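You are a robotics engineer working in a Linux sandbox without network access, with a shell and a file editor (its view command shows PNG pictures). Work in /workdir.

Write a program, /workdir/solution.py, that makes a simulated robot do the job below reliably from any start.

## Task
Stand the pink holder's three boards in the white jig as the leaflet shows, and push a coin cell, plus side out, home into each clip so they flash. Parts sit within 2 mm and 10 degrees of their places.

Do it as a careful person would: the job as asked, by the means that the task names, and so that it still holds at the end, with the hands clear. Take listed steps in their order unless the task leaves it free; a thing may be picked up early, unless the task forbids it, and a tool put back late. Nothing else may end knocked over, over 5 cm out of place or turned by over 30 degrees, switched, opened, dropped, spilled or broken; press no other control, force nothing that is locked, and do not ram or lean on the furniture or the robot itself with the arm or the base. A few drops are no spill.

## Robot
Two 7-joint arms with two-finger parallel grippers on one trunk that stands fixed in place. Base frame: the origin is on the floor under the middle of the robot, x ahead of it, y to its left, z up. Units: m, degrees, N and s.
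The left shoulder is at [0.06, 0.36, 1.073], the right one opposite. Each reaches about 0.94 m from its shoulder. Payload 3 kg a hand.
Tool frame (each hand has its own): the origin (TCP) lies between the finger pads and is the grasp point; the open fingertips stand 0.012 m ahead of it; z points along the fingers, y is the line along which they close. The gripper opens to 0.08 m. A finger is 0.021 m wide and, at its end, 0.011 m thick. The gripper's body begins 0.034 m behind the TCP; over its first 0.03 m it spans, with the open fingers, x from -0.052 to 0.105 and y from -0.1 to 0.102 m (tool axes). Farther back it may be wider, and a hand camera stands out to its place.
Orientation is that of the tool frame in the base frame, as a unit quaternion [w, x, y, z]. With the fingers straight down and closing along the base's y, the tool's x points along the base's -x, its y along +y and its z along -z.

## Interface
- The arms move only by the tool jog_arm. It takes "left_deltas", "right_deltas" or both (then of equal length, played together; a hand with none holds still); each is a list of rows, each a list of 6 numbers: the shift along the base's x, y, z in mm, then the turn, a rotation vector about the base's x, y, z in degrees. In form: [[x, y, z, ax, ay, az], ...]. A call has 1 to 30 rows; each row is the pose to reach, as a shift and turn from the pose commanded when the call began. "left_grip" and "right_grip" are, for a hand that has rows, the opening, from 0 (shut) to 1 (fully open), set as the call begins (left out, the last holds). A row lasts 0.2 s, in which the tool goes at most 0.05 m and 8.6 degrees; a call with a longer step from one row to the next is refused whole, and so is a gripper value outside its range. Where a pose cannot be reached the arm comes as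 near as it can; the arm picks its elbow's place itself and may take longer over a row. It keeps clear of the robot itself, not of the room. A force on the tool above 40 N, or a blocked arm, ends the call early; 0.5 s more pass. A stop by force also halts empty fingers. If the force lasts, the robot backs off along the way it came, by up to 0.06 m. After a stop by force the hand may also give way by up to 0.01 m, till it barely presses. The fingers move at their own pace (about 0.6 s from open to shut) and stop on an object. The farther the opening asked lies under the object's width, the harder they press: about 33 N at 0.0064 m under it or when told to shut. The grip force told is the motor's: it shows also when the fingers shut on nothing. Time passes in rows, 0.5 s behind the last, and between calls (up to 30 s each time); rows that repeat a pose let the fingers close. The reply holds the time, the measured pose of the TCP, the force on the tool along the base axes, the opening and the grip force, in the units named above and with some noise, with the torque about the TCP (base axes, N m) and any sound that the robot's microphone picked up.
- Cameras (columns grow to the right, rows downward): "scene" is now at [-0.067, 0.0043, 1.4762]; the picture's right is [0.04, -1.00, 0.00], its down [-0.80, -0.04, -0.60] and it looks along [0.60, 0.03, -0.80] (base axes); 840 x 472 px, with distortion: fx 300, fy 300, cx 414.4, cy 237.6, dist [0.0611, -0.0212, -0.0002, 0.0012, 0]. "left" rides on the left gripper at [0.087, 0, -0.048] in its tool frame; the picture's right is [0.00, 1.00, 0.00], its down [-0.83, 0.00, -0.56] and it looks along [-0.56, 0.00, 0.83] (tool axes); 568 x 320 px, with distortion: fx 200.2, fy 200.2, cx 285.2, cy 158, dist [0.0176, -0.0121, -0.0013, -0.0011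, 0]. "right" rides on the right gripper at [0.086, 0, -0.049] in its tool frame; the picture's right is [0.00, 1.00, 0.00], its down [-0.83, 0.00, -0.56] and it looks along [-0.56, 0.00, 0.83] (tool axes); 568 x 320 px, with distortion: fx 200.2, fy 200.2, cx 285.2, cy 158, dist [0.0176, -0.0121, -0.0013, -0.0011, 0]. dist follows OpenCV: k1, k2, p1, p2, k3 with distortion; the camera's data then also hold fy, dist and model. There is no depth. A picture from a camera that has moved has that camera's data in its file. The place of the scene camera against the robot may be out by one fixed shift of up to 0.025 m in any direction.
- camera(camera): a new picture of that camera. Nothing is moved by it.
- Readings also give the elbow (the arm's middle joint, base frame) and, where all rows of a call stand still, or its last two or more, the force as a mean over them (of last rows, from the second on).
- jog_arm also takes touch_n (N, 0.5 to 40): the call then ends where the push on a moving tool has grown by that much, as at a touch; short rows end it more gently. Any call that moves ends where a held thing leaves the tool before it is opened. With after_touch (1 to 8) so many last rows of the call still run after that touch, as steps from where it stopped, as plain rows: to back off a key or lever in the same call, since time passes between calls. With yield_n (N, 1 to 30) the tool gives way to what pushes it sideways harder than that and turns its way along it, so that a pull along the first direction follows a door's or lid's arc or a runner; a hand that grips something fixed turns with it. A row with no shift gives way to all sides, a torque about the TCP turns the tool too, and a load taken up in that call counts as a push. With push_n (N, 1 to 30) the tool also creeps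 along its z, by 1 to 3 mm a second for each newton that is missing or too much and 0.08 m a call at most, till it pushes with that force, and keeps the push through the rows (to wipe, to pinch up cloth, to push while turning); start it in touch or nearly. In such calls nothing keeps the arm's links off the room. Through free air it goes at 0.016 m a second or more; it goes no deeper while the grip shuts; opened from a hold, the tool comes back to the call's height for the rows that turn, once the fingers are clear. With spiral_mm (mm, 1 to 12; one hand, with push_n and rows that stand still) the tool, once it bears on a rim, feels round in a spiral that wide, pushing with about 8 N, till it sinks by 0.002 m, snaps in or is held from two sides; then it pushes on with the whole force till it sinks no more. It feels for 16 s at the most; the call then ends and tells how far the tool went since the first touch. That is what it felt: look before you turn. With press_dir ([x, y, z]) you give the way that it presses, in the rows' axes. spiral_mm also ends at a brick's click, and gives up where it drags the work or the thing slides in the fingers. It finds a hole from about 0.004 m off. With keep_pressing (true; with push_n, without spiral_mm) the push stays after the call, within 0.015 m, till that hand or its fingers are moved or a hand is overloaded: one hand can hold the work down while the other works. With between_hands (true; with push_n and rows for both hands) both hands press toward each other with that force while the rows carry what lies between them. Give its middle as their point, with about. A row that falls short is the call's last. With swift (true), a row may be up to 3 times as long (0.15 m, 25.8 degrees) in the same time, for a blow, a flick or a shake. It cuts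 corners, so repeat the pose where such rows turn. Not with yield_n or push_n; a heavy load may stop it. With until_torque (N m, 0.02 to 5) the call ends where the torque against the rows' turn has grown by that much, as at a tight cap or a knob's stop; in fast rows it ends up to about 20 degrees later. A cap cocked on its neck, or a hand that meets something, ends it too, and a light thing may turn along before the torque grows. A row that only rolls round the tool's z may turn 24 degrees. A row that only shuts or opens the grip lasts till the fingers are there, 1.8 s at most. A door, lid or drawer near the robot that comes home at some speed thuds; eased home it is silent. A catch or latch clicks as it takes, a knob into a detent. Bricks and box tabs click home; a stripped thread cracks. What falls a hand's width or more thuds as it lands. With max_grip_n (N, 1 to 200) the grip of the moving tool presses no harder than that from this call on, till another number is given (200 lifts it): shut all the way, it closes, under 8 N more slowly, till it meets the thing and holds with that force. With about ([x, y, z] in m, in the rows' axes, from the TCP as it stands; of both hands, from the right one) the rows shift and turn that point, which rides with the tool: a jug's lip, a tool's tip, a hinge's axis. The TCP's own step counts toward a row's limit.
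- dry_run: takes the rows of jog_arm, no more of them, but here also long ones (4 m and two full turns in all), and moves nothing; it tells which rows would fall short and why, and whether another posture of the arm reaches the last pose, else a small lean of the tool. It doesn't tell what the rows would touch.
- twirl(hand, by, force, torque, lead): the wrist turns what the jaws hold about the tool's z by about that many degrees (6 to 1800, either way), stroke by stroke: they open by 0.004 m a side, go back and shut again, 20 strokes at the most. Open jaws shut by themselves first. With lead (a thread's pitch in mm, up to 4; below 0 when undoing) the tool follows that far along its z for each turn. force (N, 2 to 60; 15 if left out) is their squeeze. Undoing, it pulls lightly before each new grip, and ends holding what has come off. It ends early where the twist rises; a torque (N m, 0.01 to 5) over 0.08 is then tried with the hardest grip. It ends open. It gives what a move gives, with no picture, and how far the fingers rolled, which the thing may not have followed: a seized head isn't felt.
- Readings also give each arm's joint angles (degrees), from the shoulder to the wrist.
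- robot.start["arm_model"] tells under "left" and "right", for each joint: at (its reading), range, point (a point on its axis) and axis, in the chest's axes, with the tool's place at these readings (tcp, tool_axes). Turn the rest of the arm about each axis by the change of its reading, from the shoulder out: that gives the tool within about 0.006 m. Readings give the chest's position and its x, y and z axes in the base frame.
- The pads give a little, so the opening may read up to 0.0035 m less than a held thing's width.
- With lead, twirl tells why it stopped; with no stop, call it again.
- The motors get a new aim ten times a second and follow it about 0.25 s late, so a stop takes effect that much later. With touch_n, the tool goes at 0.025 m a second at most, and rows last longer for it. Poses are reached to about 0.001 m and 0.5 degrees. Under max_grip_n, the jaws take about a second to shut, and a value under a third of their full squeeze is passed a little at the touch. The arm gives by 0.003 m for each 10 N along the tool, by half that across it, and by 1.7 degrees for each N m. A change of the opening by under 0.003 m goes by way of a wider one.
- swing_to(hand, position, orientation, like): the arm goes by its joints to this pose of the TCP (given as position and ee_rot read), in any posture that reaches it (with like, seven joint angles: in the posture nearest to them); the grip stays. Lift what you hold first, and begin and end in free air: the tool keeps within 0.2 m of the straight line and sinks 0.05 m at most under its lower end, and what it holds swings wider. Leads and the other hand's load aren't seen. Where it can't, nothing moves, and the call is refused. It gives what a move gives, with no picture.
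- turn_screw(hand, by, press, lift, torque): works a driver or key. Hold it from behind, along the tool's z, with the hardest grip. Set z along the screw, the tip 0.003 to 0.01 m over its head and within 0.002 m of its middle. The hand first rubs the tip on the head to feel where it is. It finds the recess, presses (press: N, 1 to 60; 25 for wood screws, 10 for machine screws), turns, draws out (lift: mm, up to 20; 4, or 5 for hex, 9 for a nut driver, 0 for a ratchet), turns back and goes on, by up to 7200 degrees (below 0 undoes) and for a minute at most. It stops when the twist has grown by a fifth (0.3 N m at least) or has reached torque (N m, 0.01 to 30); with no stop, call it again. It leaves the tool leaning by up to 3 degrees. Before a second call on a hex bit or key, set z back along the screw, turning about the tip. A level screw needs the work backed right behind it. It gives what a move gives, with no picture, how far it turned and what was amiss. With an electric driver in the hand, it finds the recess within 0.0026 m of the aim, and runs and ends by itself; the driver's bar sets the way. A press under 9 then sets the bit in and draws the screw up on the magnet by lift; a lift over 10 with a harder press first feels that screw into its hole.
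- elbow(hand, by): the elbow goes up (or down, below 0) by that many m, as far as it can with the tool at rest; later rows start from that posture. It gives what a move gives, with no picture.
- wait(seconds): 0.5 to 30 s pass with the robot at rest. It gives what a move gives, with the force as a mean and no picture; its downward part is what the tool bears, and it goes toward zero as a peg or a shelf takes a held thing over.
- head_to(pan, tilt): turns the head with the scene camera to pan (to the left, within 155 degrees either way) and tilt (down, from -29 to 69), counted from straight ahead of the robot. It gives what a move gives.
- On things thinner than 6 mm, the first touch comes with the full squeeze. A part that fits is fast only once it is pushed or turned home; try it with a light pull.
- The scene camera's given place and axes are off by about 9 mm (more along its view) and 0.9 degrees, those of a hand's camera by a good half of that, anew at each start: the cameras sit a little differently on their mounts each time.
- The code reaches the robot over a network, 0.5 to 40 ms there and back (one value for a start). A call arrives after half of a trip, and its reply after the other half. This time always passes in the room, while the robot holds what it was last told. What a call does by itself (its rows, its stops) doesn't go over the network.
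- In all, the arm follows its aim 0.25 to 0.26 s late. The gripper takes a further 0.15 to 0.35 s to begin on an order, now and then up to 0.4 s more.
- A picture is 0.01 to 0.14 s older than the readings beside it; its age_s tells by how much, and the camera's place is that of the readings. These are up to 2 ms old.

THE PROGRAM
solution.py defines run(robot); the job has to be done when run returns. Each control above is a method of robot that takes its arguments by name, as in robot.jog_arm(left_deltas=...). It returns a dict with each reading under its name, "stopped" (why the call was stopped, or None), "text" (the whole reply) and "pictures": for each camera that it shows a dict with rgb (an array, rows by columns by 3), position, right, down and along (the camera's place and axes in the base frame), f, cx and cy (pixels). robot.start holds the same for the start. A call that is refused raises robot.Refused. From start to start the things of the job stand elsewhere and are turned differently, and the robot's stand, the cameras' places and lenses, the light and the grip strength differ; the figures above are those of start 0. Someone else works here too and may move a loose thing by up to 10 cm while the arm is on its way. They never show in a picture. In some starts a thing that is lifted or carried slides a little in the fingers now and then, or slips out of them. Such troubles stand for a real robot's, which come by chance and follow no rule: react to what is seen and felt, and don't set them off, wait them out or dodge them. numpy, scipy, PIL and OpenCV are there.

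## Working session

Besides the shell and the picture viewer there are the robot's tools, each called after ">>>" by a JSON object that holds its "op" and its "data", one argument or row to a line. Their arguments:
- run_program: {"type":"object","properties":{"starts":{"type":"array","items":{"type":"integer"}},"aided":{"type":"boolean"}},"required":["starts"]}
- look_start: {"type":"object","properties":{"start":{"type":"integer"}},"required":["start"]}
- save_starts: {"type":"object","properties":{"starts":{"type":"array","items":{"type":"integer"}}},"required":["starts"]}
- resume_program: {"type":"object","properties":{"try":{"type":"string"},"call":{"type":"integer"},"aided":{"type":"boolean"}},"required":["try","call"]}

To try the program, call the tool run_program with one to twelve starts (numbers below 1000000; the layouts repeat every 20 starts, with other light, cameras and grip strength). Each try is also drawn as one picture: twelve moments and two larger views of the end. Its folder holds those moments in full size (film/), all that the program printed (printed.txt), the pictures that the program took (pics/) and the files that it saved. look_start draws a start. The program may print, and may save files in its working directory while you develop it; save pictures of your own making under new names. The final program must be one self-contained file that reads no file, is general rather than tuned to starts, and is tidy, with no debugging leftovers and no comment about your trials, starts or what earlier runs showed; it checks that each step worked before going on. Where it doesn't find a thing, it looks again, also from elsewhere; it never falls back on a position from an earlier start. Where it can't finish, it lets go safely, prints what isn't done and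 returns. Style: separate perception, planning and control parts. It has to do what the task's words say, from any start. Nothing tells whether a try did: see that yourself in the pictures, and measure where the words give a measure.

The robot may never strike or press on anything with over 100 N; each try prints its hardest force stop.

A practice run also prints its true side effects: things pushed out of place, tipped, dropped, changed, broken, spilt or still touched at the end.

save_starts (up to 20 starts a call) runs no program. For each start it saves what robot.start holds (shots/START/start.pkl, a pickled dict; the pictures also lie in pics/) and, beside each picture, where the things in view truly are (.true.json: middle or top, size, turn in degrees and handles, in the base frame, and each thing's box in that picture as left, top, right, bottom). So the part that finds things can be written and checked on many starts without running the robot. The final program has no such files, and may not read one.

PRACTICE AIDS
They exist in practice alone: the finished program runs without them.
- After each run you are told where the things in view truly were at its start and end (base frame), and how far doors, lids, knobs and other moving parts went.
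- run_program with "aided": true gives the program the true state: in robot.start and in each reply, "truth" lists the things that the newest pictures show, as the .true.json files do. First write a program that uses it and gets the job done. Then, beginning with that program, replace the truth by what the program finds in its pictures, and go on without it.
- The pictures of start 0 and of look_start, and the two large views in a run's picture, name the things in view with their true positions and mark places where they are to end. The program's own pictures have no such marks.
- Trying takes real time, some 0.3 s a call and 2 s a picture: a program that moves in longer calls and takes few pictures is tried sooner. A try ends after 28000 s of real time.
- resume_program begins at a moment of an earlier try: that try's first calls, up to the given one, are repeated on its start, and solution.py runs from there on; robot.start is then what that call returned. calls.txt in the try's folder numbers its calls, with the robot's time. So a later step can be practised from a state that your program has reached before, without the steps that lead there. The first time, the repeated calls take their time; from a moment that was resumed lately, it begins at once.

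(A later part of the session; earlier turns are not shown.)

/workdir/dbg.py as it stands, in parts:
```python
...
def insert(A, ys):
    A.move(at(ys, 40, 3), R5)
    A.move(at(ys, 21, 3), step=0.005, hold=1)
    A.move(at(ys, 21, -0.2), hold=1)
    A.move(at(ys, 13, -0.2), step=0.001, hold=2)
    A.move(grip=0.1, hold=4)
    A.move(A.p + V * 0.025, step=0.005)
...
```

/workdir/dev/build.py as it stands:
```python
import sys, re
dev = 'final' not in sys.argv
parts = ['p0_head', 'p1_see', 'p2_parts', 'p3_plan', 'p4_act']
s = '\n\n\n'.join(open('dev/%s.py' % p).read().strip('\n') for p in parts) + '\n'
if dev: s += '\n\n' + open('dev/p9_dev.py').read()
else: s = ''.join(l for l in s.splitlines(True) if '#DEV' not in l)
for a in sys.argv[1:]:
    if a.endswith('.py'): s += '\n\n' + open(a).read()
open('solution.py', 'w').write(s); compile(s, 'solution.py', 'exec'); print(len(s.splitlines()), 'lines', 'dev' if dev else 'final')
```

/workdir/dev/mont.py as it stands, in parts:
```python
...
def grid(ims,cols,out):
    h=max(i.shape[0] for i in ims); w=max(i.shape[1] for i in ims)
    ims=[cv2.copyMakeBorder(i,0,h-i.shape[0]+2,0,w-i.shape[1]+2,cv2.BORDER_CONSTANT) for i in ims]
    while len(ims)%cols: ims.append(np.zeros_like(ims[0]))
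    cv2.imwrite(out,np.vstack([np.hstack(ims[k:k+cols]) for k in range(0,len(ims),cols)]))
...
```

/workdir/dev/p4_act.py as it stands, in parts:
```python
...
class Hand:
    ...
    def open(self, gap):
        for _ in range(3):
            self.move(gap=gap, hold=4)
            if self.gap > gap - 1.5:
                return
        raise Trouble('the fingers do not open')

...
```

>>> {"op": "run_program", "data": {
  "starts": [212,213,214,215,216,217,218,219,220,221,222,223]
}}

```text
start 212: the program ran to its end; ended at 472 s after 255 calls; force stops 0; side effects: none; picture: runs/057_start212/film.png
truly, at the start (base frame, m): flasher board middle [0.36, 0.13, 0.768], turned 0.0 degrees; fresh coin cell middle [0.36, 0.28, 0.768], turned -90.0 degrees; flasher board middle [0.36, 0.09, 0.768], turned -180.0 degrees; fresh coin cell middle [0.36, 0.235, 0.768], turned -90.0 degrees; flasher board middle [0.36, 0.05, 0.768], turned 0.0 degrees; fresh coin cell middle [0.36, 0.19, 0.768], turned -90.0 degrees; leaflet middle [0.621, 0.165, 0.883], turned -90.0 degrees; strip of 11 circuit boards middle [0.745, 0.518, 0.774], turned 87.0 degrees; strip of 13 circuit boards middle [0.766, 0.483, 0.777], turned 74.0 degrees; strip of 14 circuit boards middle [0.772, 0.414, 0.753], turned -93.0 degrees; strip of 13 circuit boards middle [0.787, 0.454, 0.765], turned -94.0 degrees; strip of 13 circuit boards middle [0.785, 0.443, 0.759], turned 88.0 degrees; strip of 14 circuit boards middle [0.779, 0.49, 0.766], turned -91.0 degrees
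truly, at the end (base frame, m): flasher board middle [0.453, 0.221, 0.776], turned -90.0 degrees; fresh coin cell middle [0.452, 0.222, 0.776], turned -87.0 degrees; flasher board middle [0.453, 0.165, 0.776], turned -90.0 degrees; fresh coin cell middle [0.452, 0.166, 0.776], turned -90.0 degrees; flasher board middle [0.453, 0.109, 0.776], turned -90.0 degrees; fresh coin cell middle [0.452, 0.11, 0.776], turned -88.0 degrees; leaflet middle [0.621, 0.165, 0.883], turned -90.0 degrees; plug charger middle [0.565, 0.735, 0.762], turned 105.0 degrees; strip of 9 circuit boards middle [0.714, 0.704, 0.757], turned 107.0 degrees
Done: three boards stand in the jig and flash.

start 213: the program ran to its end; ended at 452 s after 238 calls; force stops 0; side effects: none; picture: runs/057_start213/film.png
truly, at the start (base frame, m): flasher board middle [0.31, -0.02, 0.768], turned 0.0 degrees; fresh coin cell middle [0.31, 0.13, 0.768], turned -90.0 degrees; flasher board middle [0.31, -0.059, 0.768], turned -180.0 degrees; fresh coin cell middle [0.31, 0.085, 0.768], turned -90.0 degrees; flasher board middle [0.31, -0.1, 0.768], turned 0.0 degrees; fresh coin cell middle [0.31, 0.04, 0.768], turned -90.0 degrees; leaflet middle [0.571, 0.015, 0.883], turned -90.0 degrees; strip of 14 circuit boards middle [0.722, 0.264, 0.753], turned -93.0 degrees; strip of 13 circuit boards middle [0.716, 0.333, 0.777], turned 74.0 degrees; strip of 13 circuit boards middle [0.735, 0.293, 0.759], turned 88.0 degrees; strip of 13 circuit boards middle [0.737, 0.304, 0.765], turned -94.0 degrees; strip of 11 circuit boards middle [0.695, 0.368, 0.774], turned 87.0 degrees; strip of 14 circuit boards middle [0.743, 0.3, 0.753], turned -92.0 degrees; strip of 14 circuit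 boards middle [0.729, 0.341, 0.766], turned -91.0 degrees; strip of 14 circuit boards middle [0.74, 0.335, 0.759], turned 91.0 degrees; strip of 14 circuit boards middle [0.721, 0.369, 0.762], turned 94.0 degrees
truly, at the end (base frame, m): flasher board middle [0.403, 0.071, 0.776], turned -90.0 degrees; fresh coin cell middle [0.402, 0.072, 0.776], turned -90.0 degrees; flasher board middle [0.403, 0.015, 0.776], turned -90.0 degrees; fresh coin cell middle [0.402, 0.015, 0.776], turned -90.0 degrees; flasher board middle [0.403, -0.041, 0.776], turned -90.0 degrees; fresh coin cell middle [0.402, -0.04, 0.776], turned -90.0 degrees; leaflet middle [0.571, 0.015, 0.883], turned -90.0 degrees; plug charger middle [0.515, 0.585, 0.762], turned 105.0 degrees; strip of 9 circuit boards middle [0.664, 0.555, 0.757], turned 107.0 degrees; strip of 9 circuit boards middle [0.68, 0.485, 0.753], turned 100.0 degrees; strip of 11 circuit boards middle [0.699, 0.483, 0.766], turned 120.0 degrees; strip of 8 circuit boards middle [0.695, 0.518, 0.757], turned -77.0 degrees; strip of 10 circuit boards middle [0.699, 0.492, 0.759], turned -78.0 degrees; strip of 12 circuit boards middle [0.69, 0.539, 0.753], turned -77.0 degrees; strip of 11 circuit boards middle [0.695, 0.368, 0.774], turned 87.0 degrees; strip of 14 circuit boards middle [0.723, 0.399, 0.767], turned -82.0 degrees
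Done: three boards stand in the jig and flash.

start 214: the program ran to its end; ended at 458 s after 234 calls; force stops 0; side effects: none; picture: runs/057_start214/film.png
truly, at the start (base frame, m): fresh coin cell middle [0.31, 0.18, 0.768], turned -90.0 degrees; fresh coin cell middle [0.31, 0.135, 0.768], turned -90.0 degrees; flasher board middle [0.31, -0.05, 0.768], turned 0.0 degrees; fresh coin cell middle [0.31, 0.09, 0.768], turned -90.0 degrees; leaflet middle [0.571, 0.065, 0.883], turned -90.0 degrees; strip of 13 circuit boards middle [0.716, 0.383, 0.777], turned 74.0 degrees; strip of 11 circuit boards middle [0.695, 0.418, 0.774], turned 87.0 degrees; strip of 14 circuit boards middle [0.722, 0.314, 0.753], turned -93.0 degrees; strip of 13 circuit boards middle [0.737, 0.354, 0.765], turned -94.0 degrees; strip of 14 circuit boards middle [0.729, 0.39, 0.766], turned -91.0 degrees; strip of 13 circuit boards middle [0.735, 0.343, 0.759], turned 88.0 degrees; strip of 14 circuit boards middle [0.721, 0.419, 0.762], turned 94.0 degrees; strip of 14 circuit boards middle [0.743, 0.35, 0.753], turned -92.0 degrees; strip of 14 circuit boards middle [0.74, 0.385, 0.759], turned 91.0 degrees; strip of 14 circuit boards middle [0.723, 0.449, 0.767], turned -82.0 degrees; strip of 15 circuit boards middle [0.742, 0.392, 0.753], turned -89.0 degrees
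truly, at the end (base frame, m): flasher board middle [0.403, 0.121, 0.776], turned -90.0 degrees; fresh coin cell middle [0.402, 0.122, 0.776], turned -90.0 degrees; flasher board middle [0.403, 0.065, 0.776], turned -90.0 degrees; fresh coin cell middle [0.402, 0.066, 0.776], turned -90.0 degrees; flasher board middle [0.403, 0.009, 0.776], turned -90.0 degrees; fresh coin cell middle [0.402, 0.01, 0.776], turned -90.0 degrees; leaflet middle [0.571, 0.065, 0.883], turned -90.0 degrees; plug charger middle [0.515, 0.635, 0.762], turned 105.0 degrees; strip of 9 circuit boards middle [0.664, 0.604, 0.757], turned 107.0 degrees; strip of 9 circuit boards middle [0.68, 0.534, 0.753], turned 100.0 degrees; strip of 11 circuit boards middle [0.699, 0.533, 0.766], turned 120.0 degrees; strip of 8 circuit boards middle [0.695, 0.568, 0.757], turned -77.0 degrees; strip of 10 circuit boards middle [0.699, 0.541, 0.759], turned -78.0 degrees; strip of 12 circuit boards middle [0.69, 0.589, 0.753], turned -77.0 degrees; strip of 11 circuit boards middle [0.695, 0.418, 0.774], turned 87.0 degrees; strip of 14 circuit boards middle [0.723, 0.449, 0.767], turned -82.0 degrees
Done: three boards stand in the jig and flash.

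start 215: the program ran to its end; ended at 493 s after 255 calls; force stops 0; side effects: none; picture: runs/057_start215/film.png
truly, at the start (base frame, m): flasher board middle [0.31, -0.02, 0.768], turned 0.0 degrees; fresh coin cell middle [0.31, 0.13, 0.768], turned -90.0 degrees; fresh coin cell middle [0.31, 0.085, 0.768], turned -90.0 degrees; flasher board middle [0.31, -0.1, 0.768], turned 0.0 degrees; fresh coin cell middle [0.31, 0.04, 0.768], turned -90.0 degrees; leaflet middle [0.571, 0.015, 0.883], turned -90.0 degrees; strip of 14 circuit boards middle [0.722, 0.264, 0.753], turned -93.0 degrees; strip of 13 circuit boards middle [0.716, 0.333, 0.777], turned 74.0 degrees; strip of 13 circuit boards middle [0.737, 0.304, 0.765], turned -94.0 degrees; strip of 13 circuit boards middle [0.735, 0.293, 0.759], turned 88.0 degrees; strip of 14 circuit boards middle [0.743, 0.3, 0.753], turned -92.0 degrees; strip of 14 circuit boards middle [0.729, 0.34, 0.766], turned -91.0 degrees; strip of 11 circuit boards middle [0.695, 0.368, 0.774], turned 87.0 degrees; strip of 14 circuit boards middle [0.74, 0.335, 0.759], turned 91.0 degrees; strip of 15 circuit boards middle [0.742, 0.342, 0.753], turned -89.0 degrees; strip of 14 circuit boards middle [0.721, 0.369, 0.762], turned 94.0 degrees
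truly, at the end (base frame, m): flasher board middle [0.403, 0.071, 0.776], turned -90.0 degrees; fresh coin cell middle [0.402, 0.072, 0.776], turned -90.0 degrees; flasher board middle [0.403, 0.015, 0.776], turned -90.0 degrees; fresh coin cell middle [0.402, 0.016, 0.777], turned -90.0 degrees; flasher board middle [0.403, -0.041, 0.776], turned -90.0 degrees; fresh coin cell middle [0.402, -0.04, 0.776], turned -90.0 degrees; leaflet middle [0.571, 0.015, 0.883], turned -90.0 degrees; plug charger middle [0.515, 0.585, 0.762], turned 105.0 degrees; strip of 9 circuit boards middle [0.664, 0.554, 0.757], turned 107.0 degrees; strip of 9 circuit boards middle [0.68, 0.484, 0.753], turned 100.0 degrees; strip of 12 circuit boards middle [0.69, 0.539, 0.753], turned -77.0 degrees; strip of 8 circuit boards middle [0.695, 0.518, 0.757], turned -77.0 degrees; strip of 11 circuit boards middle [0.699, 0.483, 0.766], turned 120.0 degrees; strip of 10 circuit boards middle [0.699, 0.491, 0.759], turned -78.0 degrees; strip of 11 circuit boards middle [0.695, 0.368, 0.774], turned 87.0 degrees
Done: three boards stand in the jig and flash.

start 216: the program ran to its end; ended at 512 s after 249 calls; force stops 0; side effects: none; picture: runs/057_start216/film.png
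truly, at the start (base frame, m): fresh coin cell middle [0.31, 0.135, 0.768], turned -90.0 degrees; flasher board middle [0.31, -0.05, 0.768], turned 0.0 degrees; fresh coin cell middle [0.31, 0.09, 0.768], turned -90.0 degrees; strip of 13 circuit boards middle [0.716, 0.383, 0.777], turned 74.0 degrees; leaflet middle [0.571, 0.065, 0.883], turned -90.0 degrees; strip of 11 circuit boards middle [0.695, 0.418, 0.774], turned 87.0 degrees; strip of 13 circuit boards middle [0.737, 0.354, 0.765], turned -94.0 degrees; strip of 14 circuit boards middle [0.729, 0.391, 0.766], turned -91.0 degrees; strip of 14 circuit boards middle [0.722, 0.314, 0.753], turned -93.0 degrees; strip of 13 circuit boards middle [0.735, 0.343, 0.759], turned 88.0 degrees; strip of 14 circuit boards middle [0.721, 0.419, 0.762], turned 94.0 degrees; strip of 14 circuit boards middle [0.74, 0.385, 0.759], turned 91.0 degrees; strip of 14 circuit boards middle [0.742, 0.35, 0.753], turned -92.0 degrees; strip of 14 circuit boards middle [0.723, 0.449, 0.767], turned -82.0 degrees; strip of 15 circuit boards middle [0.742, 0.392, 0.753], turned -89.0 degrees; strip of 15 circuit boards middle [0.731, 0.452, 0.759], turned -87.0 degrees
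truly, at the end (base frame, m): flasher board middle [0.403, 0.122, 0.776], turned -90.0 degrees; fresh coin cell middle [0.402, 0.122, 0.777], turned -89.0 degrees; flasher board middle [0.403, 0.066, 0.776], turned -90.0 degrees; fresh coin cell middle [0.402, 0.066, 0.776], turned -88.0 degrees; flasher board middle [0.403, 0.009, 0.776], turned -90.0 degrees; fresh coin cell middle [0.402, 0.01, 0.776], turned -88.0 degrees; leaflet middle [0.571, 0.065, 0.883], turned -90.0 degrees; plug charger middle [0.515, 0.635, 0.762], turned 105.0 degrees; strip of 9 circuit boards middle [0.664, 0.605, 0.757], turned 107.0 degrees; strip of 9 circuit boards middle [0.68, 0.535, 0.753], turned 100.0 degrees; strip of 11 circuit boards middle [0.699, 0.533, 0.766], turned 120.0 degrees; strip of 8 circuit boards middle [0.695, 0.568, 0.757], turned -77.0 degrees; strip of 12 circuit boards middle [0.69, 0.589, 0.753], turned -77.0 degrees; strip of 10 circuit boards middle [0.699, 0.542, 0.759], turned -78.0 degrees; strip of 11 circuit boards middle [0.695, 0.418, 0.774], turned 87.0 degrees
Done: three boards stand in the jig and flash.

start 217: the program ran to its end; ended at 616 s after 310 calls; force stops 0; side effects: none; picture: runs/057_start217/film.png
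truly, at the start (base frame, m): flasher board middle [0.31, 0.03, 0.768], turned 0.0 degrees; fresh coin cell middle [0.31, 0.18, 0.768], turned -90.0 degrees; fresh coin cell middle [0.31, 0.135, 0.768], turned -90.0 degrees; flasher board middle [0.31, -0.05, 0.768], turned 0.0 degrees; fresh coin cell middle [0.31, 0.09, 0.768], turned -90.0 degrees; strip of 13 circuit boards middle [0.716, 0.383, 0.777], turned 74.0 degrees; strip of 11 circuit boards middle [0.695, 0.418, 0.774], turned 87.0 degrees; strip of 13 circuit boards middle [0.737, 0.354, 0.765], turned -94.0 degrees; strip of 14 circuit boards middle [0.729, 0.391, 0.766], turned -91.0 degrees; strip of 14 circuit boards middle [0.722, 0.314, 0.753], turned -93.0 degrees; strip of 13 circuit boards middle [0.735, 0.343, 0.759], turned 88.0 degrees; strip of 14 circuit boards middle [0.721, 0.419, 0.762], turned 94.0 degrees; strip of 14 circuit boards middle [0.742, 0.35, 0.753], turned -92.0 degrees; strip of 14 circuit boards middle [0.74, 0.385, 0.759], turned 91.0 degrees; strip of 14 circuit boards middle [0.723, 0.449, 0.767], turned -82.0 degrees; leaflet middle [0.571, 0.065, 0.883], turned -90.0 degrees
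truly, at the end (base frame, m): flasher board middle [0.403, 0.121, 0.776], turned -90.0 degrees; fresh coin cell middle [0.402, 0.122, 0.776], turned -90.0 degrees; flasher board middle [0.403, 0.065, 0.776], turned -90.0 degrees; fresh coin cell middle [0.402, 0.065, 0.776], turned -91.0 degrees; flasher board middle [0.403, 0.01, 0.776], turned -90.0 degrees; fresh coin cell middle [0.402, 0.01, 0.776], turned -90.0 degrees; leaflet middle [0.571, 0.065, 0.883], turned -90.0 degrees; plug charger middle [0.515, 0.635, 0.762], turned 105.0 degrees; strip of 9 circuit boards middle [0.664, 0.605, 0.757], turned 107.0 degrees; strip of 9 circuit boards middle [0.68, 0.535, 0.753], turned 100.0 degrees; strip of 11 circuit boards middle [0.699, 0.533, 0.766], turned 120.0 degrees; strip of 8 circuit boards middle [0.695, 0.568, 0.757], turned -77.0 degrees; strip of 12 circuit boards middle [0.69, 0.589, 0.753], turned -77.0 degrees; strip of 10 circuit boards middle [0.699, 0.542, 0.759], turned -78.0 degrees; strip of 11 circuit boards middle [0.695, 0.418, 0.774], turned 87.0 degrees; strip of 14 circuit boards middle [0.723, 0.449, 0.767], turned -82.0 degrees
Done: three boards stand in the jig and flash.

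start 218: the program ran to its end; ended at 470 s after 243 calls; force stops 0; side effects: none; picture: runs/057_start218/film.png
truly, at the start (base frame, m): flasher board middle [0.31, 0.03, 0.768], turned 0.0 degrees; fresh coin cell middle [0.31, 0.18, 0.768], turned -90.0 degrees; flasher board middle [0.31, -0.009, 0.768], turned -180.0 degrees; fresh coin cell middle [0.31, 0.135, 0.768], turned -90.0 degrees; flasher board middle [0.31, -0.05, 0.768], turned 0.0 degrees; fresh coin cell middle [0.31, 0.09, 0.768], turned -90.0 degrees; leaflet middle [0.571, 0.065, 0.883], turned -90.0 degrees; strip of 14 circuit boards middle [0.722, 0.314, 0.753], turned -93.0 degrees; parts tray middle [0.76, -0.01, 0.767], turned 87.0 degrees; strip of 13 circuit boards middle [0.716, 0.383, 0.777], turned 74.0 degrees; strip of 13 circuit boards middle [0.737, 0.354, 0.765], turned -94.0 degrees; strip of 11 circuit boards middle [0.695, 0.418, 0.774], turned 87.0 degrees; strip of 13 circuit boards middle [0.735, 0.343, 0.759], turned 88.0 degrees; strip of 14 circuit boards middle [0.729, 0.391, 0.766], turned -91.0 degrees; strip of 14 circuit boards middle [0.742, 0.35, 0.753], turned -92.0 degrees; strip of 14 circuit boards middle [0.74, 0.385, 0.759], turned 91.0 degrees
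truly, at the end (base frame, m): flasher board middle [0.403, 0.121, 0.776], turned -90.0 degrees; fresh coin cell middle [0.402, 0.121, 0.776], turned -88.0 degrees; flasher board middle [0.403, 0.065, 0.776], turned -90.0 degrees; fresh coin cell middle [0.402, 0.066, 0.776], turned -89.0 degrees; flasher board middle [0.403, 0.009, 0.776], turned -90.0 degrees; fresh coin cell middle [0.402, 0.01, 0.776], turned -89.0 degrees; leaflet middle [0.571, 0.065, 0.883], turned -90.0 degrees; plug charger middle [0.515, 0.635, 0.762], turned 105.0 degrees; strip of 9 circuit boards middle [0.664, 0.605, 0.757], turned 107.0 degrees; strip of 9 circuit boards middle [0.68, 0.535, 0.753], turned 100.0 degrees; strip of 11 circuit boards middle [0.699, 0.533, 0.766], turned 120.0 degrees; strip of 8 circuit boards middle [0.695, 0.568, 0.757], turned -77.0 degrees; strip of 12 circuit boards middle [0.69, 0.589, 0.753], turned -77.0 degrees; strip of 10 circuit boards middle [0.699, 0.542, 0.759], turned -78.0 degrees; strip of 11 circuit boards middle [0.695, 0.418, 0.774], turned 87.0 degrees
Done: three boards stand in the jig and flash.

start 219: the program ran to its end; ended at 471 s after 254 calls; force stops 0; side effects: none; picture: runs/057_start219/film.png
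truly, at the start (base frame, m): fresh coin cell middle [0.31, 0.18, 0.768], turned -90.0 degrees; fresh coin cell middle [0.31, 0.135, 0.768], turned -90.0 degrees; flasher board middle [0.31, -0.05, 0.768], turned 0.0 degrees; fresh coin cell middle [0.31, 0.09, 0.768], turned -90.0 degrees; leaflet middle [0.571, 0.065, 0.883], turned -90.0 degrees; strip of 13 circuit boards middle [0.716, 0.383, 0.777], turned 74.0 degrees; strip of 11 circuit boards middle [0.695, 0.418, 0.774], turned 87.0 degrees; strip of 14 circuit boards middle [0.722, 0.314, 0.753], turned -93.0 degrees; strip of 13 circuit boards middle [0.737, 0.354, 0.765], turned -94.0 degrees; strip of 13 circuit boards middle [0.735, 0.343, 0.759], turned 88.0 degrees; strip of 14 circuit boards middle [0.729, 0.391, 0.766], turned -91.0 degrees; strip of 14 circuit boards middle [0.742, 0.35, 0.753], turned -92.0 degrees; strip of 14 circuit boards middle [0.721, 0.419, 0.762], turned 94.0 degrees; strip of 14 circuit boards middle [0.74, 0.385, 0.759], turned 91.0 degrees; strip of 14 circuit boards middle [0.723, 0.449, 0.767], turned -82.0 degrees; strip of 15 circuit boards middle [0.742, 0.392, 0.753], turned -89.0 degrees
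truly, at the end (base frame, m): flasher board middle [0.403, 0.122, 0.776], turned -90.0 degrees; fresh coin cell middle [0.402, 0.122, 0.776], turned -91.0 degrees; flasher board middle [0.403, 0.066, 0.776], turned -90.0 degrees; fresh coin cell middle [0.402, 0.066, 0.776], turned -90.0 degrees; flasher board middle [0.403, 0.009, 0.776], turned -90.0 degrees; fresh coin cell middle [0.402, 0.01, 0.776], turned -88.0 degrees; leaflet middle [0.571, 0.065, 0.883], turned -90.0 degrees; plug charger middle [0.515, 0.635, 0.762], turned 105.0 degrees; strip of 9 circuit boards middle [0.664, 0.605, 0.757], turned 107.0 degrees; strip of 9 circuit boards middle [0.68, 0.535, 0.753], turned 100.0 degrees; strip of 11 circuit boards middle [0.699, 0.533, 0.766], turned 120.0 degrees; strip of 8 circuit boards middle [0.695, 0.568, 0.757], turned -77.0 degrees; strip of 12 circuit boards middle [0.69, 0.589, 0.753], turned -77.0 degrees; strip of 10 circuit boards middle [0.699, 0.542, 0.759], turned -78.0 degrees; strip of 11 circuit boards middle [0.695, 0.418, 0.774], turned 87.0 degrees; strip of 14 circuit boards middle [0.723, 0.449, 0.767], turned -82.0 degrees
Done: three boards stand in the jig and flash.

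start 220: the program ran to its end; ended at 467 s after 230 calls; force stops 0; side effects: none; picture: runs/057_start220/film.png
truly, at the start (base frame, m): flasher board middle [0.41, -0.02, 0.768], turned 0.0 degrees; fresh coin cell middle [0.41, 0.13, 0.768], turned -90.0 degrees; flasher board middle [0.41, -0.059, 0.768], turned -180.0 degrees; fresh coin cell middle [0.41, 0.085, 0.768], turned -90.0 degrees; flasher board middle [0.41, -0.1, 0.768], turned 0.0 degrees; fresh coin cell middle [0.41, 0.04, 0.768], turned -90.0 degrees; leaflet middle [0.671, 0.015, 0.883], turned -90.0 degrees; strip of 14 circuit boards middle [0.822, 0.264, 0.753], turned -93.0 degrees; strip of 13 circuit boards middle [0.816, 0.333, 0.777], turned 74.0 degrees; strip of 13 circuit boards middle [0.835, 0.293, 0.759], turned 88.0 degrees; strip of 13 circuit boards middle [0.837, 0.304, 0.765], turned -94.0 degrees; strip of 11 circuit boards middle [0.795, 0.368, 0.774], turned 87.0 degrees; strip of 14 circuit boards middle [0.843, 0.3, 0.753], turned -92.0 degrees; strip of 14 circuit boards middle [0.829, 0.341, 0.766], turned -91.0 degrees; strip of 14 circuit boards middle [0.84, 0.335, 0.759], turned 91.0 degrees; strip of 14 circuit boards middle [0.821, 0.369, 0.762], turned 94.0 degrees
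truly, at the end (base frame, m): flasher board middle [0.503, 0.071, 0.776], turned -90.0 degrees; fresh coin cell middle [0.502, 0.072, 0.776], turned -88.0 degrees; flasher board middle [0.503, 0.016, 0.776], turned -90.0 degrees; fresh coin cell middle [0.502, 0.016, 0.776], turned -89.0 degrees; flasher board middle [0.503, -0.04, 0.776], turned -90.0 degrees; fresh coin cell middle [0.502, -0.04, 0.776], turned -90.0 degrees; leaflet middle [0.671, 0.015, 0.883], turned -90.0 degrees; plug charger middle [0.615, 0.585, 0.762], turned 105.0 degrees
Done: three boards stand in the jig and flash.

start 221: the program ran to its end; ended at 479 s after 271 calls; force stops 0; side effects: none; picture: runs/057_start221/film.png
truly, at the start (base frame, m): flasher board middle [0.41, 0.03, 0.768], turned 0.0 degrees; fresh coin cell middle [0.41, 0.18, 0.768], turned -90.0 degrees; flasher board middle [0.41, -0.009, 0.768], turned -180.0 degrees; fresh coin cell middle [0.41, 0.135, 0.768], turned -90.0 degrees; flasher board middle [0.41, -0.05, 0.768], turned 0.0 degrees; fresh coin cell middle [0.41, 0.09, 0.768], turned -90.0 degrees; leaflet middle [0.675, 0.062, 0.883], turned -92.0 degrees; strip of 14 circuit boards middle [0.822, 0.314, 0.753], turned -93.0 degrees; strip of 13 circuit boards middle [0.816, 0.383, 0.777], turned 74.0 degrees; strip of 13 circuit boards middle [0.837, 0.354, 0.765], turned -94.0 degrees; strip of 13 circuit boards middle [0.835, 0.343, 0.759], turned 88.0 degrees; strip of 11 circuit boards middle [0.795, 0.418, 0.774], turned 87.0 degrees; strip of 14 circuit boards middle [0.829, 0.391, 0.766], turned -91.0 degrees; strip of 14 circuit boards middle [0.842, 0.35, 0.753], turned -92.0 degrees; strip of 14 circuit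 boards middle [0.84, 0.385, 0.759], turned 91.0 degrees; strip of 14 circuit boards middle [0.821, 0.419, 0.762], turned 94.0 degrees
truly, at the end (base frame, m): flasher board middle [0.503, 0.121, 0.776], turned -90.0 degrees; fresh coin cell middle [0.502, 0.122, 0.776], turned -87.0 degrees; flasher board middle [0.503, 0.066, 0.776], turned -90.0 degrees; fresh coin cell middle [0.502, 0.066, 0.776], turned -90.0 degrees; flasher board middle [0.503, 0.009, 0.776], turned -90.0 degrees; fresh coin cell middle [0.502, 0.01, 0.776], turned -88.0 degrees; leaflet middle [0.675, 0.062, 0.883], turned -92.0 degrees; plug charger middle [0.615, 0.635, 0.762], turned 105.0 degrees
Done: three boards stand in the jig and flash.

start 222: the program ran to its end; ended at 511 s after 263 calls; force stops 0; side effects: none; picture: runs/057_start222/film.png
truly, at the start (base frame, m): flasher board middle [0.31, 0.03, 0.768], turned 0.0 degrees; fresh coin cell middle [0.31, 0.18, 0.768], turned -90.0 degrees; fresh coin cell middle [0.31, 0.135, 0.768], turned -90.0 degrees; flasher board middle [0.31, -0.05, 0.768], turned 0.0 degrees; fresh coin cell middle [0.31, 0.09, 0.768], turned -90.0 degrees; leaflet middle [0.556, 0.061, 0.883], turned -91.0 degrees; strip of 14 circuit boards middle [0.722, 0.314, 0.753], turned -93.0 degrees; strip of 13 circuit boards middle [0.716, 0.383, 0.777], turned 74.0 degrees; strip of 13 circuit boards middle [0.737, 0.354, 0.765], turned -94.0 degrees; strip of 13 circuit boards middle [0.735, 0.343, 0.759], turned 88.0 degrees; strip of 11 circuit boards middle [0.695, 0.418, 0.774], turned 87.0 degrees; strip of 14 circuit boards middle [0.742, 0.35, 0.753], turned -92.0 degrees; strip of 14 circuit boards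 middle [0.729, 0.391, 0.766], turned -91.0 degrees; strip of 14 circuit boards middle [0.74, 0.385, 0.759], turned 91.0 degrees; strip of 14 circuit boards middle [0.721, 0.419, 0.762], turned 94.0 degrees; strip of 15 circuit boards middle [0.742, 0.392, 0.753], turned -89.0 degrees
truly, at the end (base frame, m): flasher board middle [0.403, 0.121, 0.776], turned -90.0 degrees; fresh coin cell middle [0.402, 0.122, 0.776], turned -90.0 degrees; flasher board middle [0.403, 0.065, 0.776], turned -90.0 degrees; fresh coin cell middle [0.402, 0.066, 0.777], turned -88.0 degrees; flasher board middle [0.403, 0.009, 0.776], turned -90.0 degrees; fresh coin cell middle [0.402, 0.01, 0.776], turned -90.0 degrees; leaflet middle [0.556, 0.061, 0.883], turned -91.0 degrees; plug charger middle [0.515, 0.635, 0.762], turned 105.0 degrees; strip of 9 circuit boards middle [0.664, 0.605, 0.757], turned 107.0 degrees; strip of 9 circuit boards middle [0.68, 0.535, 0.753], turned 100.0 degrees; strip of 11 circuit boards middle [0.699, 0.533, 0.766], turned 120.0 degrees; strip of 8 circuit boards middle [0.695, 0.568, 0.757], turned -77.0 degrees; strip of 12 circuit boards middle [0.69, 0.589, 0.753], turned -77.0 degrees; strip of 10 circuit boards middle [0.699, 0.542, 0.759], turned -78.0 degrees; strip of 11 circuit boards middle [0.695, 0.418, 0.774], turned 87.0 degrees; strip of 14 circuit boards middle [0.723, 0.449, 0.767], turned -82.0 degrees
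Done: three boards stand in the jig and flash.

start 223: the program ran to its end; ended at 490 s after 261 calls; force stops 0; side effects: none; picture: runs/057_start223/film.png
truly, at the start (base frame, m): fresh coin cell middle [0.31, 0.18, 0.768], turned -90.0 degrees; fresh coin cell middle [0.31, 0.135, 0.768], turned -90.0 degrees; flasher board middle [0.31, -0.05, 0.768], turned 0.0 degrees; fresh coin cell middle [0.31, 0.09, 0.768], turned -90.0 degrees; leaflet middle [0.556, 0.06, 0.883], turned -91.0 degrees; strip of 13 circuit boards middle [0.716, 0.383, 0.777], turned 74.0 degrees; strip of 14 circuit boards middle [0.722, 0.314, 0.753], turned -93.0 degrees; strip of 13 circuit boards middle [0.737, 0.354, 0.765], turned -94.0 degrees; strip of 11 circuit boards middle [0.695, 0.418, 0.774], turned 87.0 degrees; strip of 13 circuit boards middle [0.735, 0.343, 0.759], turned 88.0 degrees; strip of 14 circuit boards middle [0.729, 0.39, 0.766], turned -91.0 degrees; strip of 14 circuit boards middle [0.743, 0.35, 0.753], turned -92.0 degrees; strip of 14 circuit boards middle [0.74, 0.385, 0.759], turned 91.0 degrees; strip of 14 circuit boards middle [0.721, 0.419, 0.762], turned 94.0 degrees; strip of 15 circuit boards middle [0.742, 0.392, 0.753], turned -89.0 degrees; strip of 14 circuit boards middle [0.723, 0.449, 0.767], turned -82.0 degrees
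truly, at the end (base frame, m): flasher board middle [0.403, 0.121, 0.776], turned -90.0 degrees; fresh coin cell middle [0.402, 0.121, 0.776], turned -88.0 degrees; flasher board middle [0.403, 0.065, 0.776], turned -90.0 degrees; fresh coin cell middle [0.402, 0.066, 0.776], turned -88.0 degrees; flasher board middle [0.403, 0.009, 0.776], turned -90.0 degrees; fresh coin cell middle [0.402, 0.009, 0.776], turned -89.0 degrees; leaflet middle [0.556, 0.06, 0.883], turned -91.0 degrees; plug charger middle [0.515, 0.635, 0.762], turned 105.0 degrees; strip of 9 circuit boards middle [0.664, 0.604, 0.757], turned 107.0 degrees; strip of 9 circuit boards middle [0.68, 0.534, 0.753], turned 100.0 degrees; strip of 12 circuit boards middle [0.69, 0.589, 0.753], turned -77.0 degrees; strip of 8 circuit boards middle [0.695, 0.568, 0.757], turned -77.0 degrees; strip of 11 circuit boards middle [0.699, 0.533, 0.766], turned 120.0 degrees; strip of 10 circuit boards middle [0.699, 0.541, 0.759], turned -78.0 degrees; strip of 11 circuit boards middle [0.695, 0.418, 0.774], turned 87.0 degrees
Done: three boards stand in the jig and flash.
```

```bash
cd /workdir && for s in 217 216; do awk '{printf "%s", ($4=="camera")?"C":($4=="wait"?"w":".")} END{print ""}' runs/057_start$s/calls.txt | sed -E 's/\.{6,}/<&>/g' | python -c "
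import sys,re
print(re.sub(r'<(\.+)>',lambda m:'[%d]'%len(m.group(1)),sys.stdin.read()))"; done; ls runs/057_start217/pics | tail -4; python - <<'E'
import sys,glob,cv2; sys.path.insert(0,'/workdir/dev'); from mont import grid
ims=[]
for d in sorted(glob.glob('/workdir/runs/057_*')):
    f=sorted(glob.glob(d+'/pics/*right*.png'))[-2]
    im=cv2.imread(f)[::-1,::-1][110:260,120:450]
    im=cv2.resize(im,None,fx=1.4,fy=1.4,interpolation=cv2.INTER_CUBIC); cv2.putText(im,d[-3:],(2,14),0,0.5,(0,0,255)); ims.append(im)
grid(ims,3,'/workdir/tmp/end.png')
E
```

```text
..C.C.C.C.C.C.C.C..C.C.C[15]C.C..C[15]C.C[17]C.C[74]CwCwCwCwCwC..C[59]CwCwCwCwCwC..C[51]CwC.CwC..C.C.C.

..C.C.C.C.C.C.C.C..C.C.C[15]C.C..C[14]C.C[17]C.C[39]CwC..C[46]CwC..C[45]CwCwCwCwCwC.CwCwC..C.C.C.

353_right.json
353_right.png
355_right.json
355_right.png
```

View /workdir/tmp/end.png

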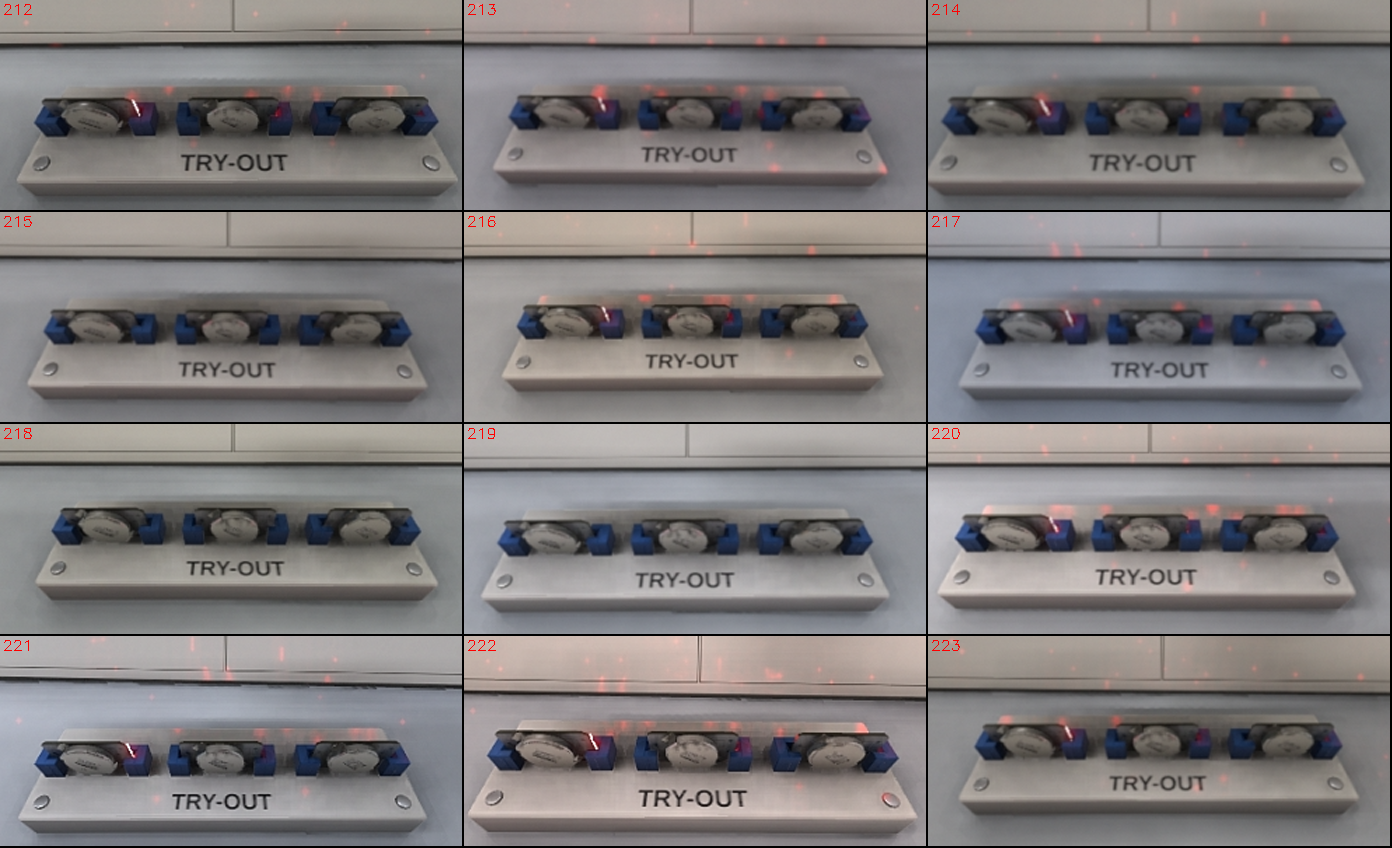

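```bash
cd /workdir && python dev/build.py
```

```text
954 lines dev
```

>>> {"op": "run_program", "data": {
  "starts": [217],
  "aided": true
}}

```text
start 217: the program ran to its end; ended at 558 s after 305 calls; force stops 0; side effects: none; picture: runs/058_start217/film.png
truly, at the start (base frame, m): flasher board middle [0.31, 0.03, 0.768], turned 0.0 degrees; fresh coin cell middle [0.31, 0.18, 0.768], turned -90.0 degrees; fresh coin cell middle [0.31, 0.135, 0.768], turned -90.0 degrees; flasher board middle [0.31, -0.05, 0.768], turned 0.0 degrees; fresh coin cell middle [0.31, 0.09, 0.768], turned -90.0 degrees; strip of 13 circuit boards middle [0.716, 0.383, 0.777], turned 74.0 degrees; strip of 11 circuit boards middle [0.695, 0.418, 0.774], turned 87.0 degrees; strip of 13 circuit boards middle [0.737, 0.354, 0.765], turned -94.0 degrees; strip of 14 circuit boards middle [0.729, 0.391, 0.766], turned -91.0 degrees; strip of 14 circuit boards middle [0.722, 0.314, 0.753], turned -93.0 degrees; strip of 13 circuit boards middle [0.735, 0.343, 0.759], turned 88.0 degrees; strip of 14 circuit boards middle [0.721, 0.419, 0.762], turned 94.0 degrees; strip of 14 circuit boards middle [0.742, 0.35, 0.753], turned -92.0 degrees; strip of 14 circuit boards middle [0.74, 0.385, 0.759], turned 91.0 degrees; strip of 14 circuit boards middle [0.723, 0.449, 0.767], turned -82.0 degrees; leaflet middle [0.571, 0.065, 0.883], turned -90.0 degrees
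truly, at the end (base frame, m): flasher board middle [0.403, 0.121, 0.776], turned -90.0 degrees; fresh coin cell middle [0.402, 0.122, 0.776], turned -90.0 degrees; flasher board middle [0.403, 0.065, 0.776], turned -90.0 degrees; fresh coin cell middle [0.402, 0.066, 0.776], turned -88.0 degrees; flasher board middle [0.403, 0.009, 0.776], turned -90.0 degrees; fresh coin cell middle [0.402, 0.01, 0.776], turned -89.0 degrees; leaflet middle [0.571, 0.065, 0.883], turned -90.0 degrees; plug charger middle [0.515, 0.635, 0.762], turned 105.0 degrees; strip of 9 circuit boards middle [0.664, 0.605, 0.757], turned 107.0 degrees; strip of 9 circuit boards middle [0.68, 0.535, 0.753], turned 100.0 degrees; strip of 11 circuit boards middle [0.699, 0.533, 0.766], turned 120.0 degrees; strip of 8 circuit boards middle [0.695, 0.568, 0.757], turned -77.0 degrees; strip of 12 circuit boards middle [0.69, 0.589, 0.753], turned -77.0 degrees; strip of 10 circuit boards middle [0.699, 0.542, 0.759], turned -78.0 degrees; strip of 11 circuit boards middle [0.695, 0.418, 0.774], turned 87.0 degrees; strip of 14 circuit boards middle [0.723, 0.449, 0.767], turned -82.0 degrees
Done: three boards stand in the jig and flash.
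```

```bash
cd /workdir && python dev/build.py final && md5sum solution.py && grep -E '\] (site|in|rest|stroke|home|mishap|stopped) ' runs/058_start217/log.txt | cut -d' ' -f3- | cut -c1-120
```

```text
889 lines final
2f8eafdbd2bf8404d69809527087062a  solution.py
site [  1.29   0.93  -5.69   0.07  -0.11  -0.28 309.68  65.49   0.03 404.5   65.44   0.07 750.  ]
in 0.70 -0.16 0.55
rest [('board', [-1.2, 0.6, -0.2], 95), (' cell', [9.9, -0.4, 0.6], 97)]
stroke 30.80 29.90 [-1.19 -0.36  6.02]
stroke 29.60 29.70 [-0.94 -0.66  4.14]
stroke 29.50 29.40 [ 0.74 -0.17  3.65]
stroke 28.70 28.70 [-1.79  0.01  6.76]
stroke 26.80 26.80 [-1.38 -0.92  7.42]
stroke 25.40 26.20 [ 0.65 -2.87  6.86]
stroke 25.30 26.20 [-2.69 -2.46  5.74]
home [('board', [-1.2, -0.4, -0.2], 95), (' cell', [-0.7, 0.6, 0.2], 95)]
in 0.70 0.49 -0.17
rest [('board', [-1.3, 0.6, -0.2], 95), (' cell', [10.6, 0.3, 0.6], 97)]
stroke 30.50 30.30 [-2.43 -0.61  7.03]
stroke 29.70 29.70 [-1.81 -2.3   6.67]
stroke 29.20 29.20 [ 0.85 -2.89  6.59]
stroke 27.80 27.20 [-1.6  -0.39  7.27]
stroke 25.60 26.40 [-1.59 -3.05  6.38]
stroke 25.00 26.30 [-2.37 -3.15  6.89]
home [('board', [-1.3, -0.4, -0.2], 95), (' cell', [-0.7, 0.6, 0.3], 95)]
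in 0.70 0.52 0.03
rest [('board', [-1.4, 0.6, -0.2], 95), (' cell', [9.8, -0.5, -0.3], 96)]
stroke 30.40 30.20 [-3.76 -0.53  9.58]
stroke 30.20 30.10 [-0.62 -0.46  6.07]
stroke 29.80 29.80 [-1.8  -0.3  10.41]
stroke 29.00 29.40 [-1.43  0.14  7.  ]
stroke 28.50 28.40 [-3.38 -0.23  6.5 ]
stroke 26.70 26.90 [-2.07 -3.14 11.58]
stroke 24.60 26.40 [-0.66 -3.16 10.19]
stroke 25.40 26.50 [-1.86 -2.54  6.45]
home [('board', [-1.4, -0.4, -0.2], 95), (' cell', [-0.7, 0.6, 0.3], 95)]
```

```bash
cd /workdir && python - <<'E'
import glob,re
for d in sorted(glob.glob('runs/057_*')):
    L=[l.split() for l in open(d+'/calls.txt') if l.strip()]
    segs=[];cur=[]
    for a,b in zip(L,L[1:]):
        if b[3]=='jog_arm': cur.append(round(float(b[1])-float(a[1]),1))
        else:
            if len(cur)>25: segs.append(cur)
            cur=[]
    print(d[-3:],[sum(abs(x-2.3)<0.15 for x in s)-1 for s in segs],[len(s) for s in segs])
    if d.endswith('217'): print(segs[0])
E
```

```text
212 [3, 1, 5] [50, 42, 35]
213 [4, 3, 2] [33, 38, 41]
214 [3, 4, 2] [40, 45, 34]
215 [5, 5, 5] [53, 44, 44]
216 [3, 7, 5] [39, 46, 45]
217 [6, 6, 5] [74, 59, 51]
[3.2, 1.5, 1.0, 0.9, 2.7, 1.5, 1.3, 1.6, 0.9, 0.9, 0.9, 0.9, 0.9, 1.8, 1.9, 1.9, 1.5, 3.2, 2.4, 0.9, 0.9, 7.1, 2.5, 2.4, 1.1, 0.9, 7.1, 3.1, 2.4, 1.1, 7.1, 2.7, 2.1, 1.2, 0.9, 0.9, 7.1, 2.7, 2.4, 1.1, 0.9, 7.1, 2.5, 2.4, 1.1, 0.9, 0.9, 7.7, 2.5, 2.4, 1.1, 0.9, 0.9, 0.9, 1.0, 7.1, 2.3, 2.1, 1.1, 1.0, 0.9, 2.9, 1.9, 2.6, 1.1, 0.9, 0.9, 0.9, 2.9, 2.0, 2.1, 1.5, 2.1, 4.4]
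218 [3, 2, 3] [38, 42, 39]
219 [2, 4, 3] [44, 41, 38]
220 [2, 2, 3] [40, 36, 36]
221 [4, 5, 3] [33, 40, 36]
222 [4, 3, 4] [43, 46, 56]
223 [2, 4, 2] [39, 43, 42]
```

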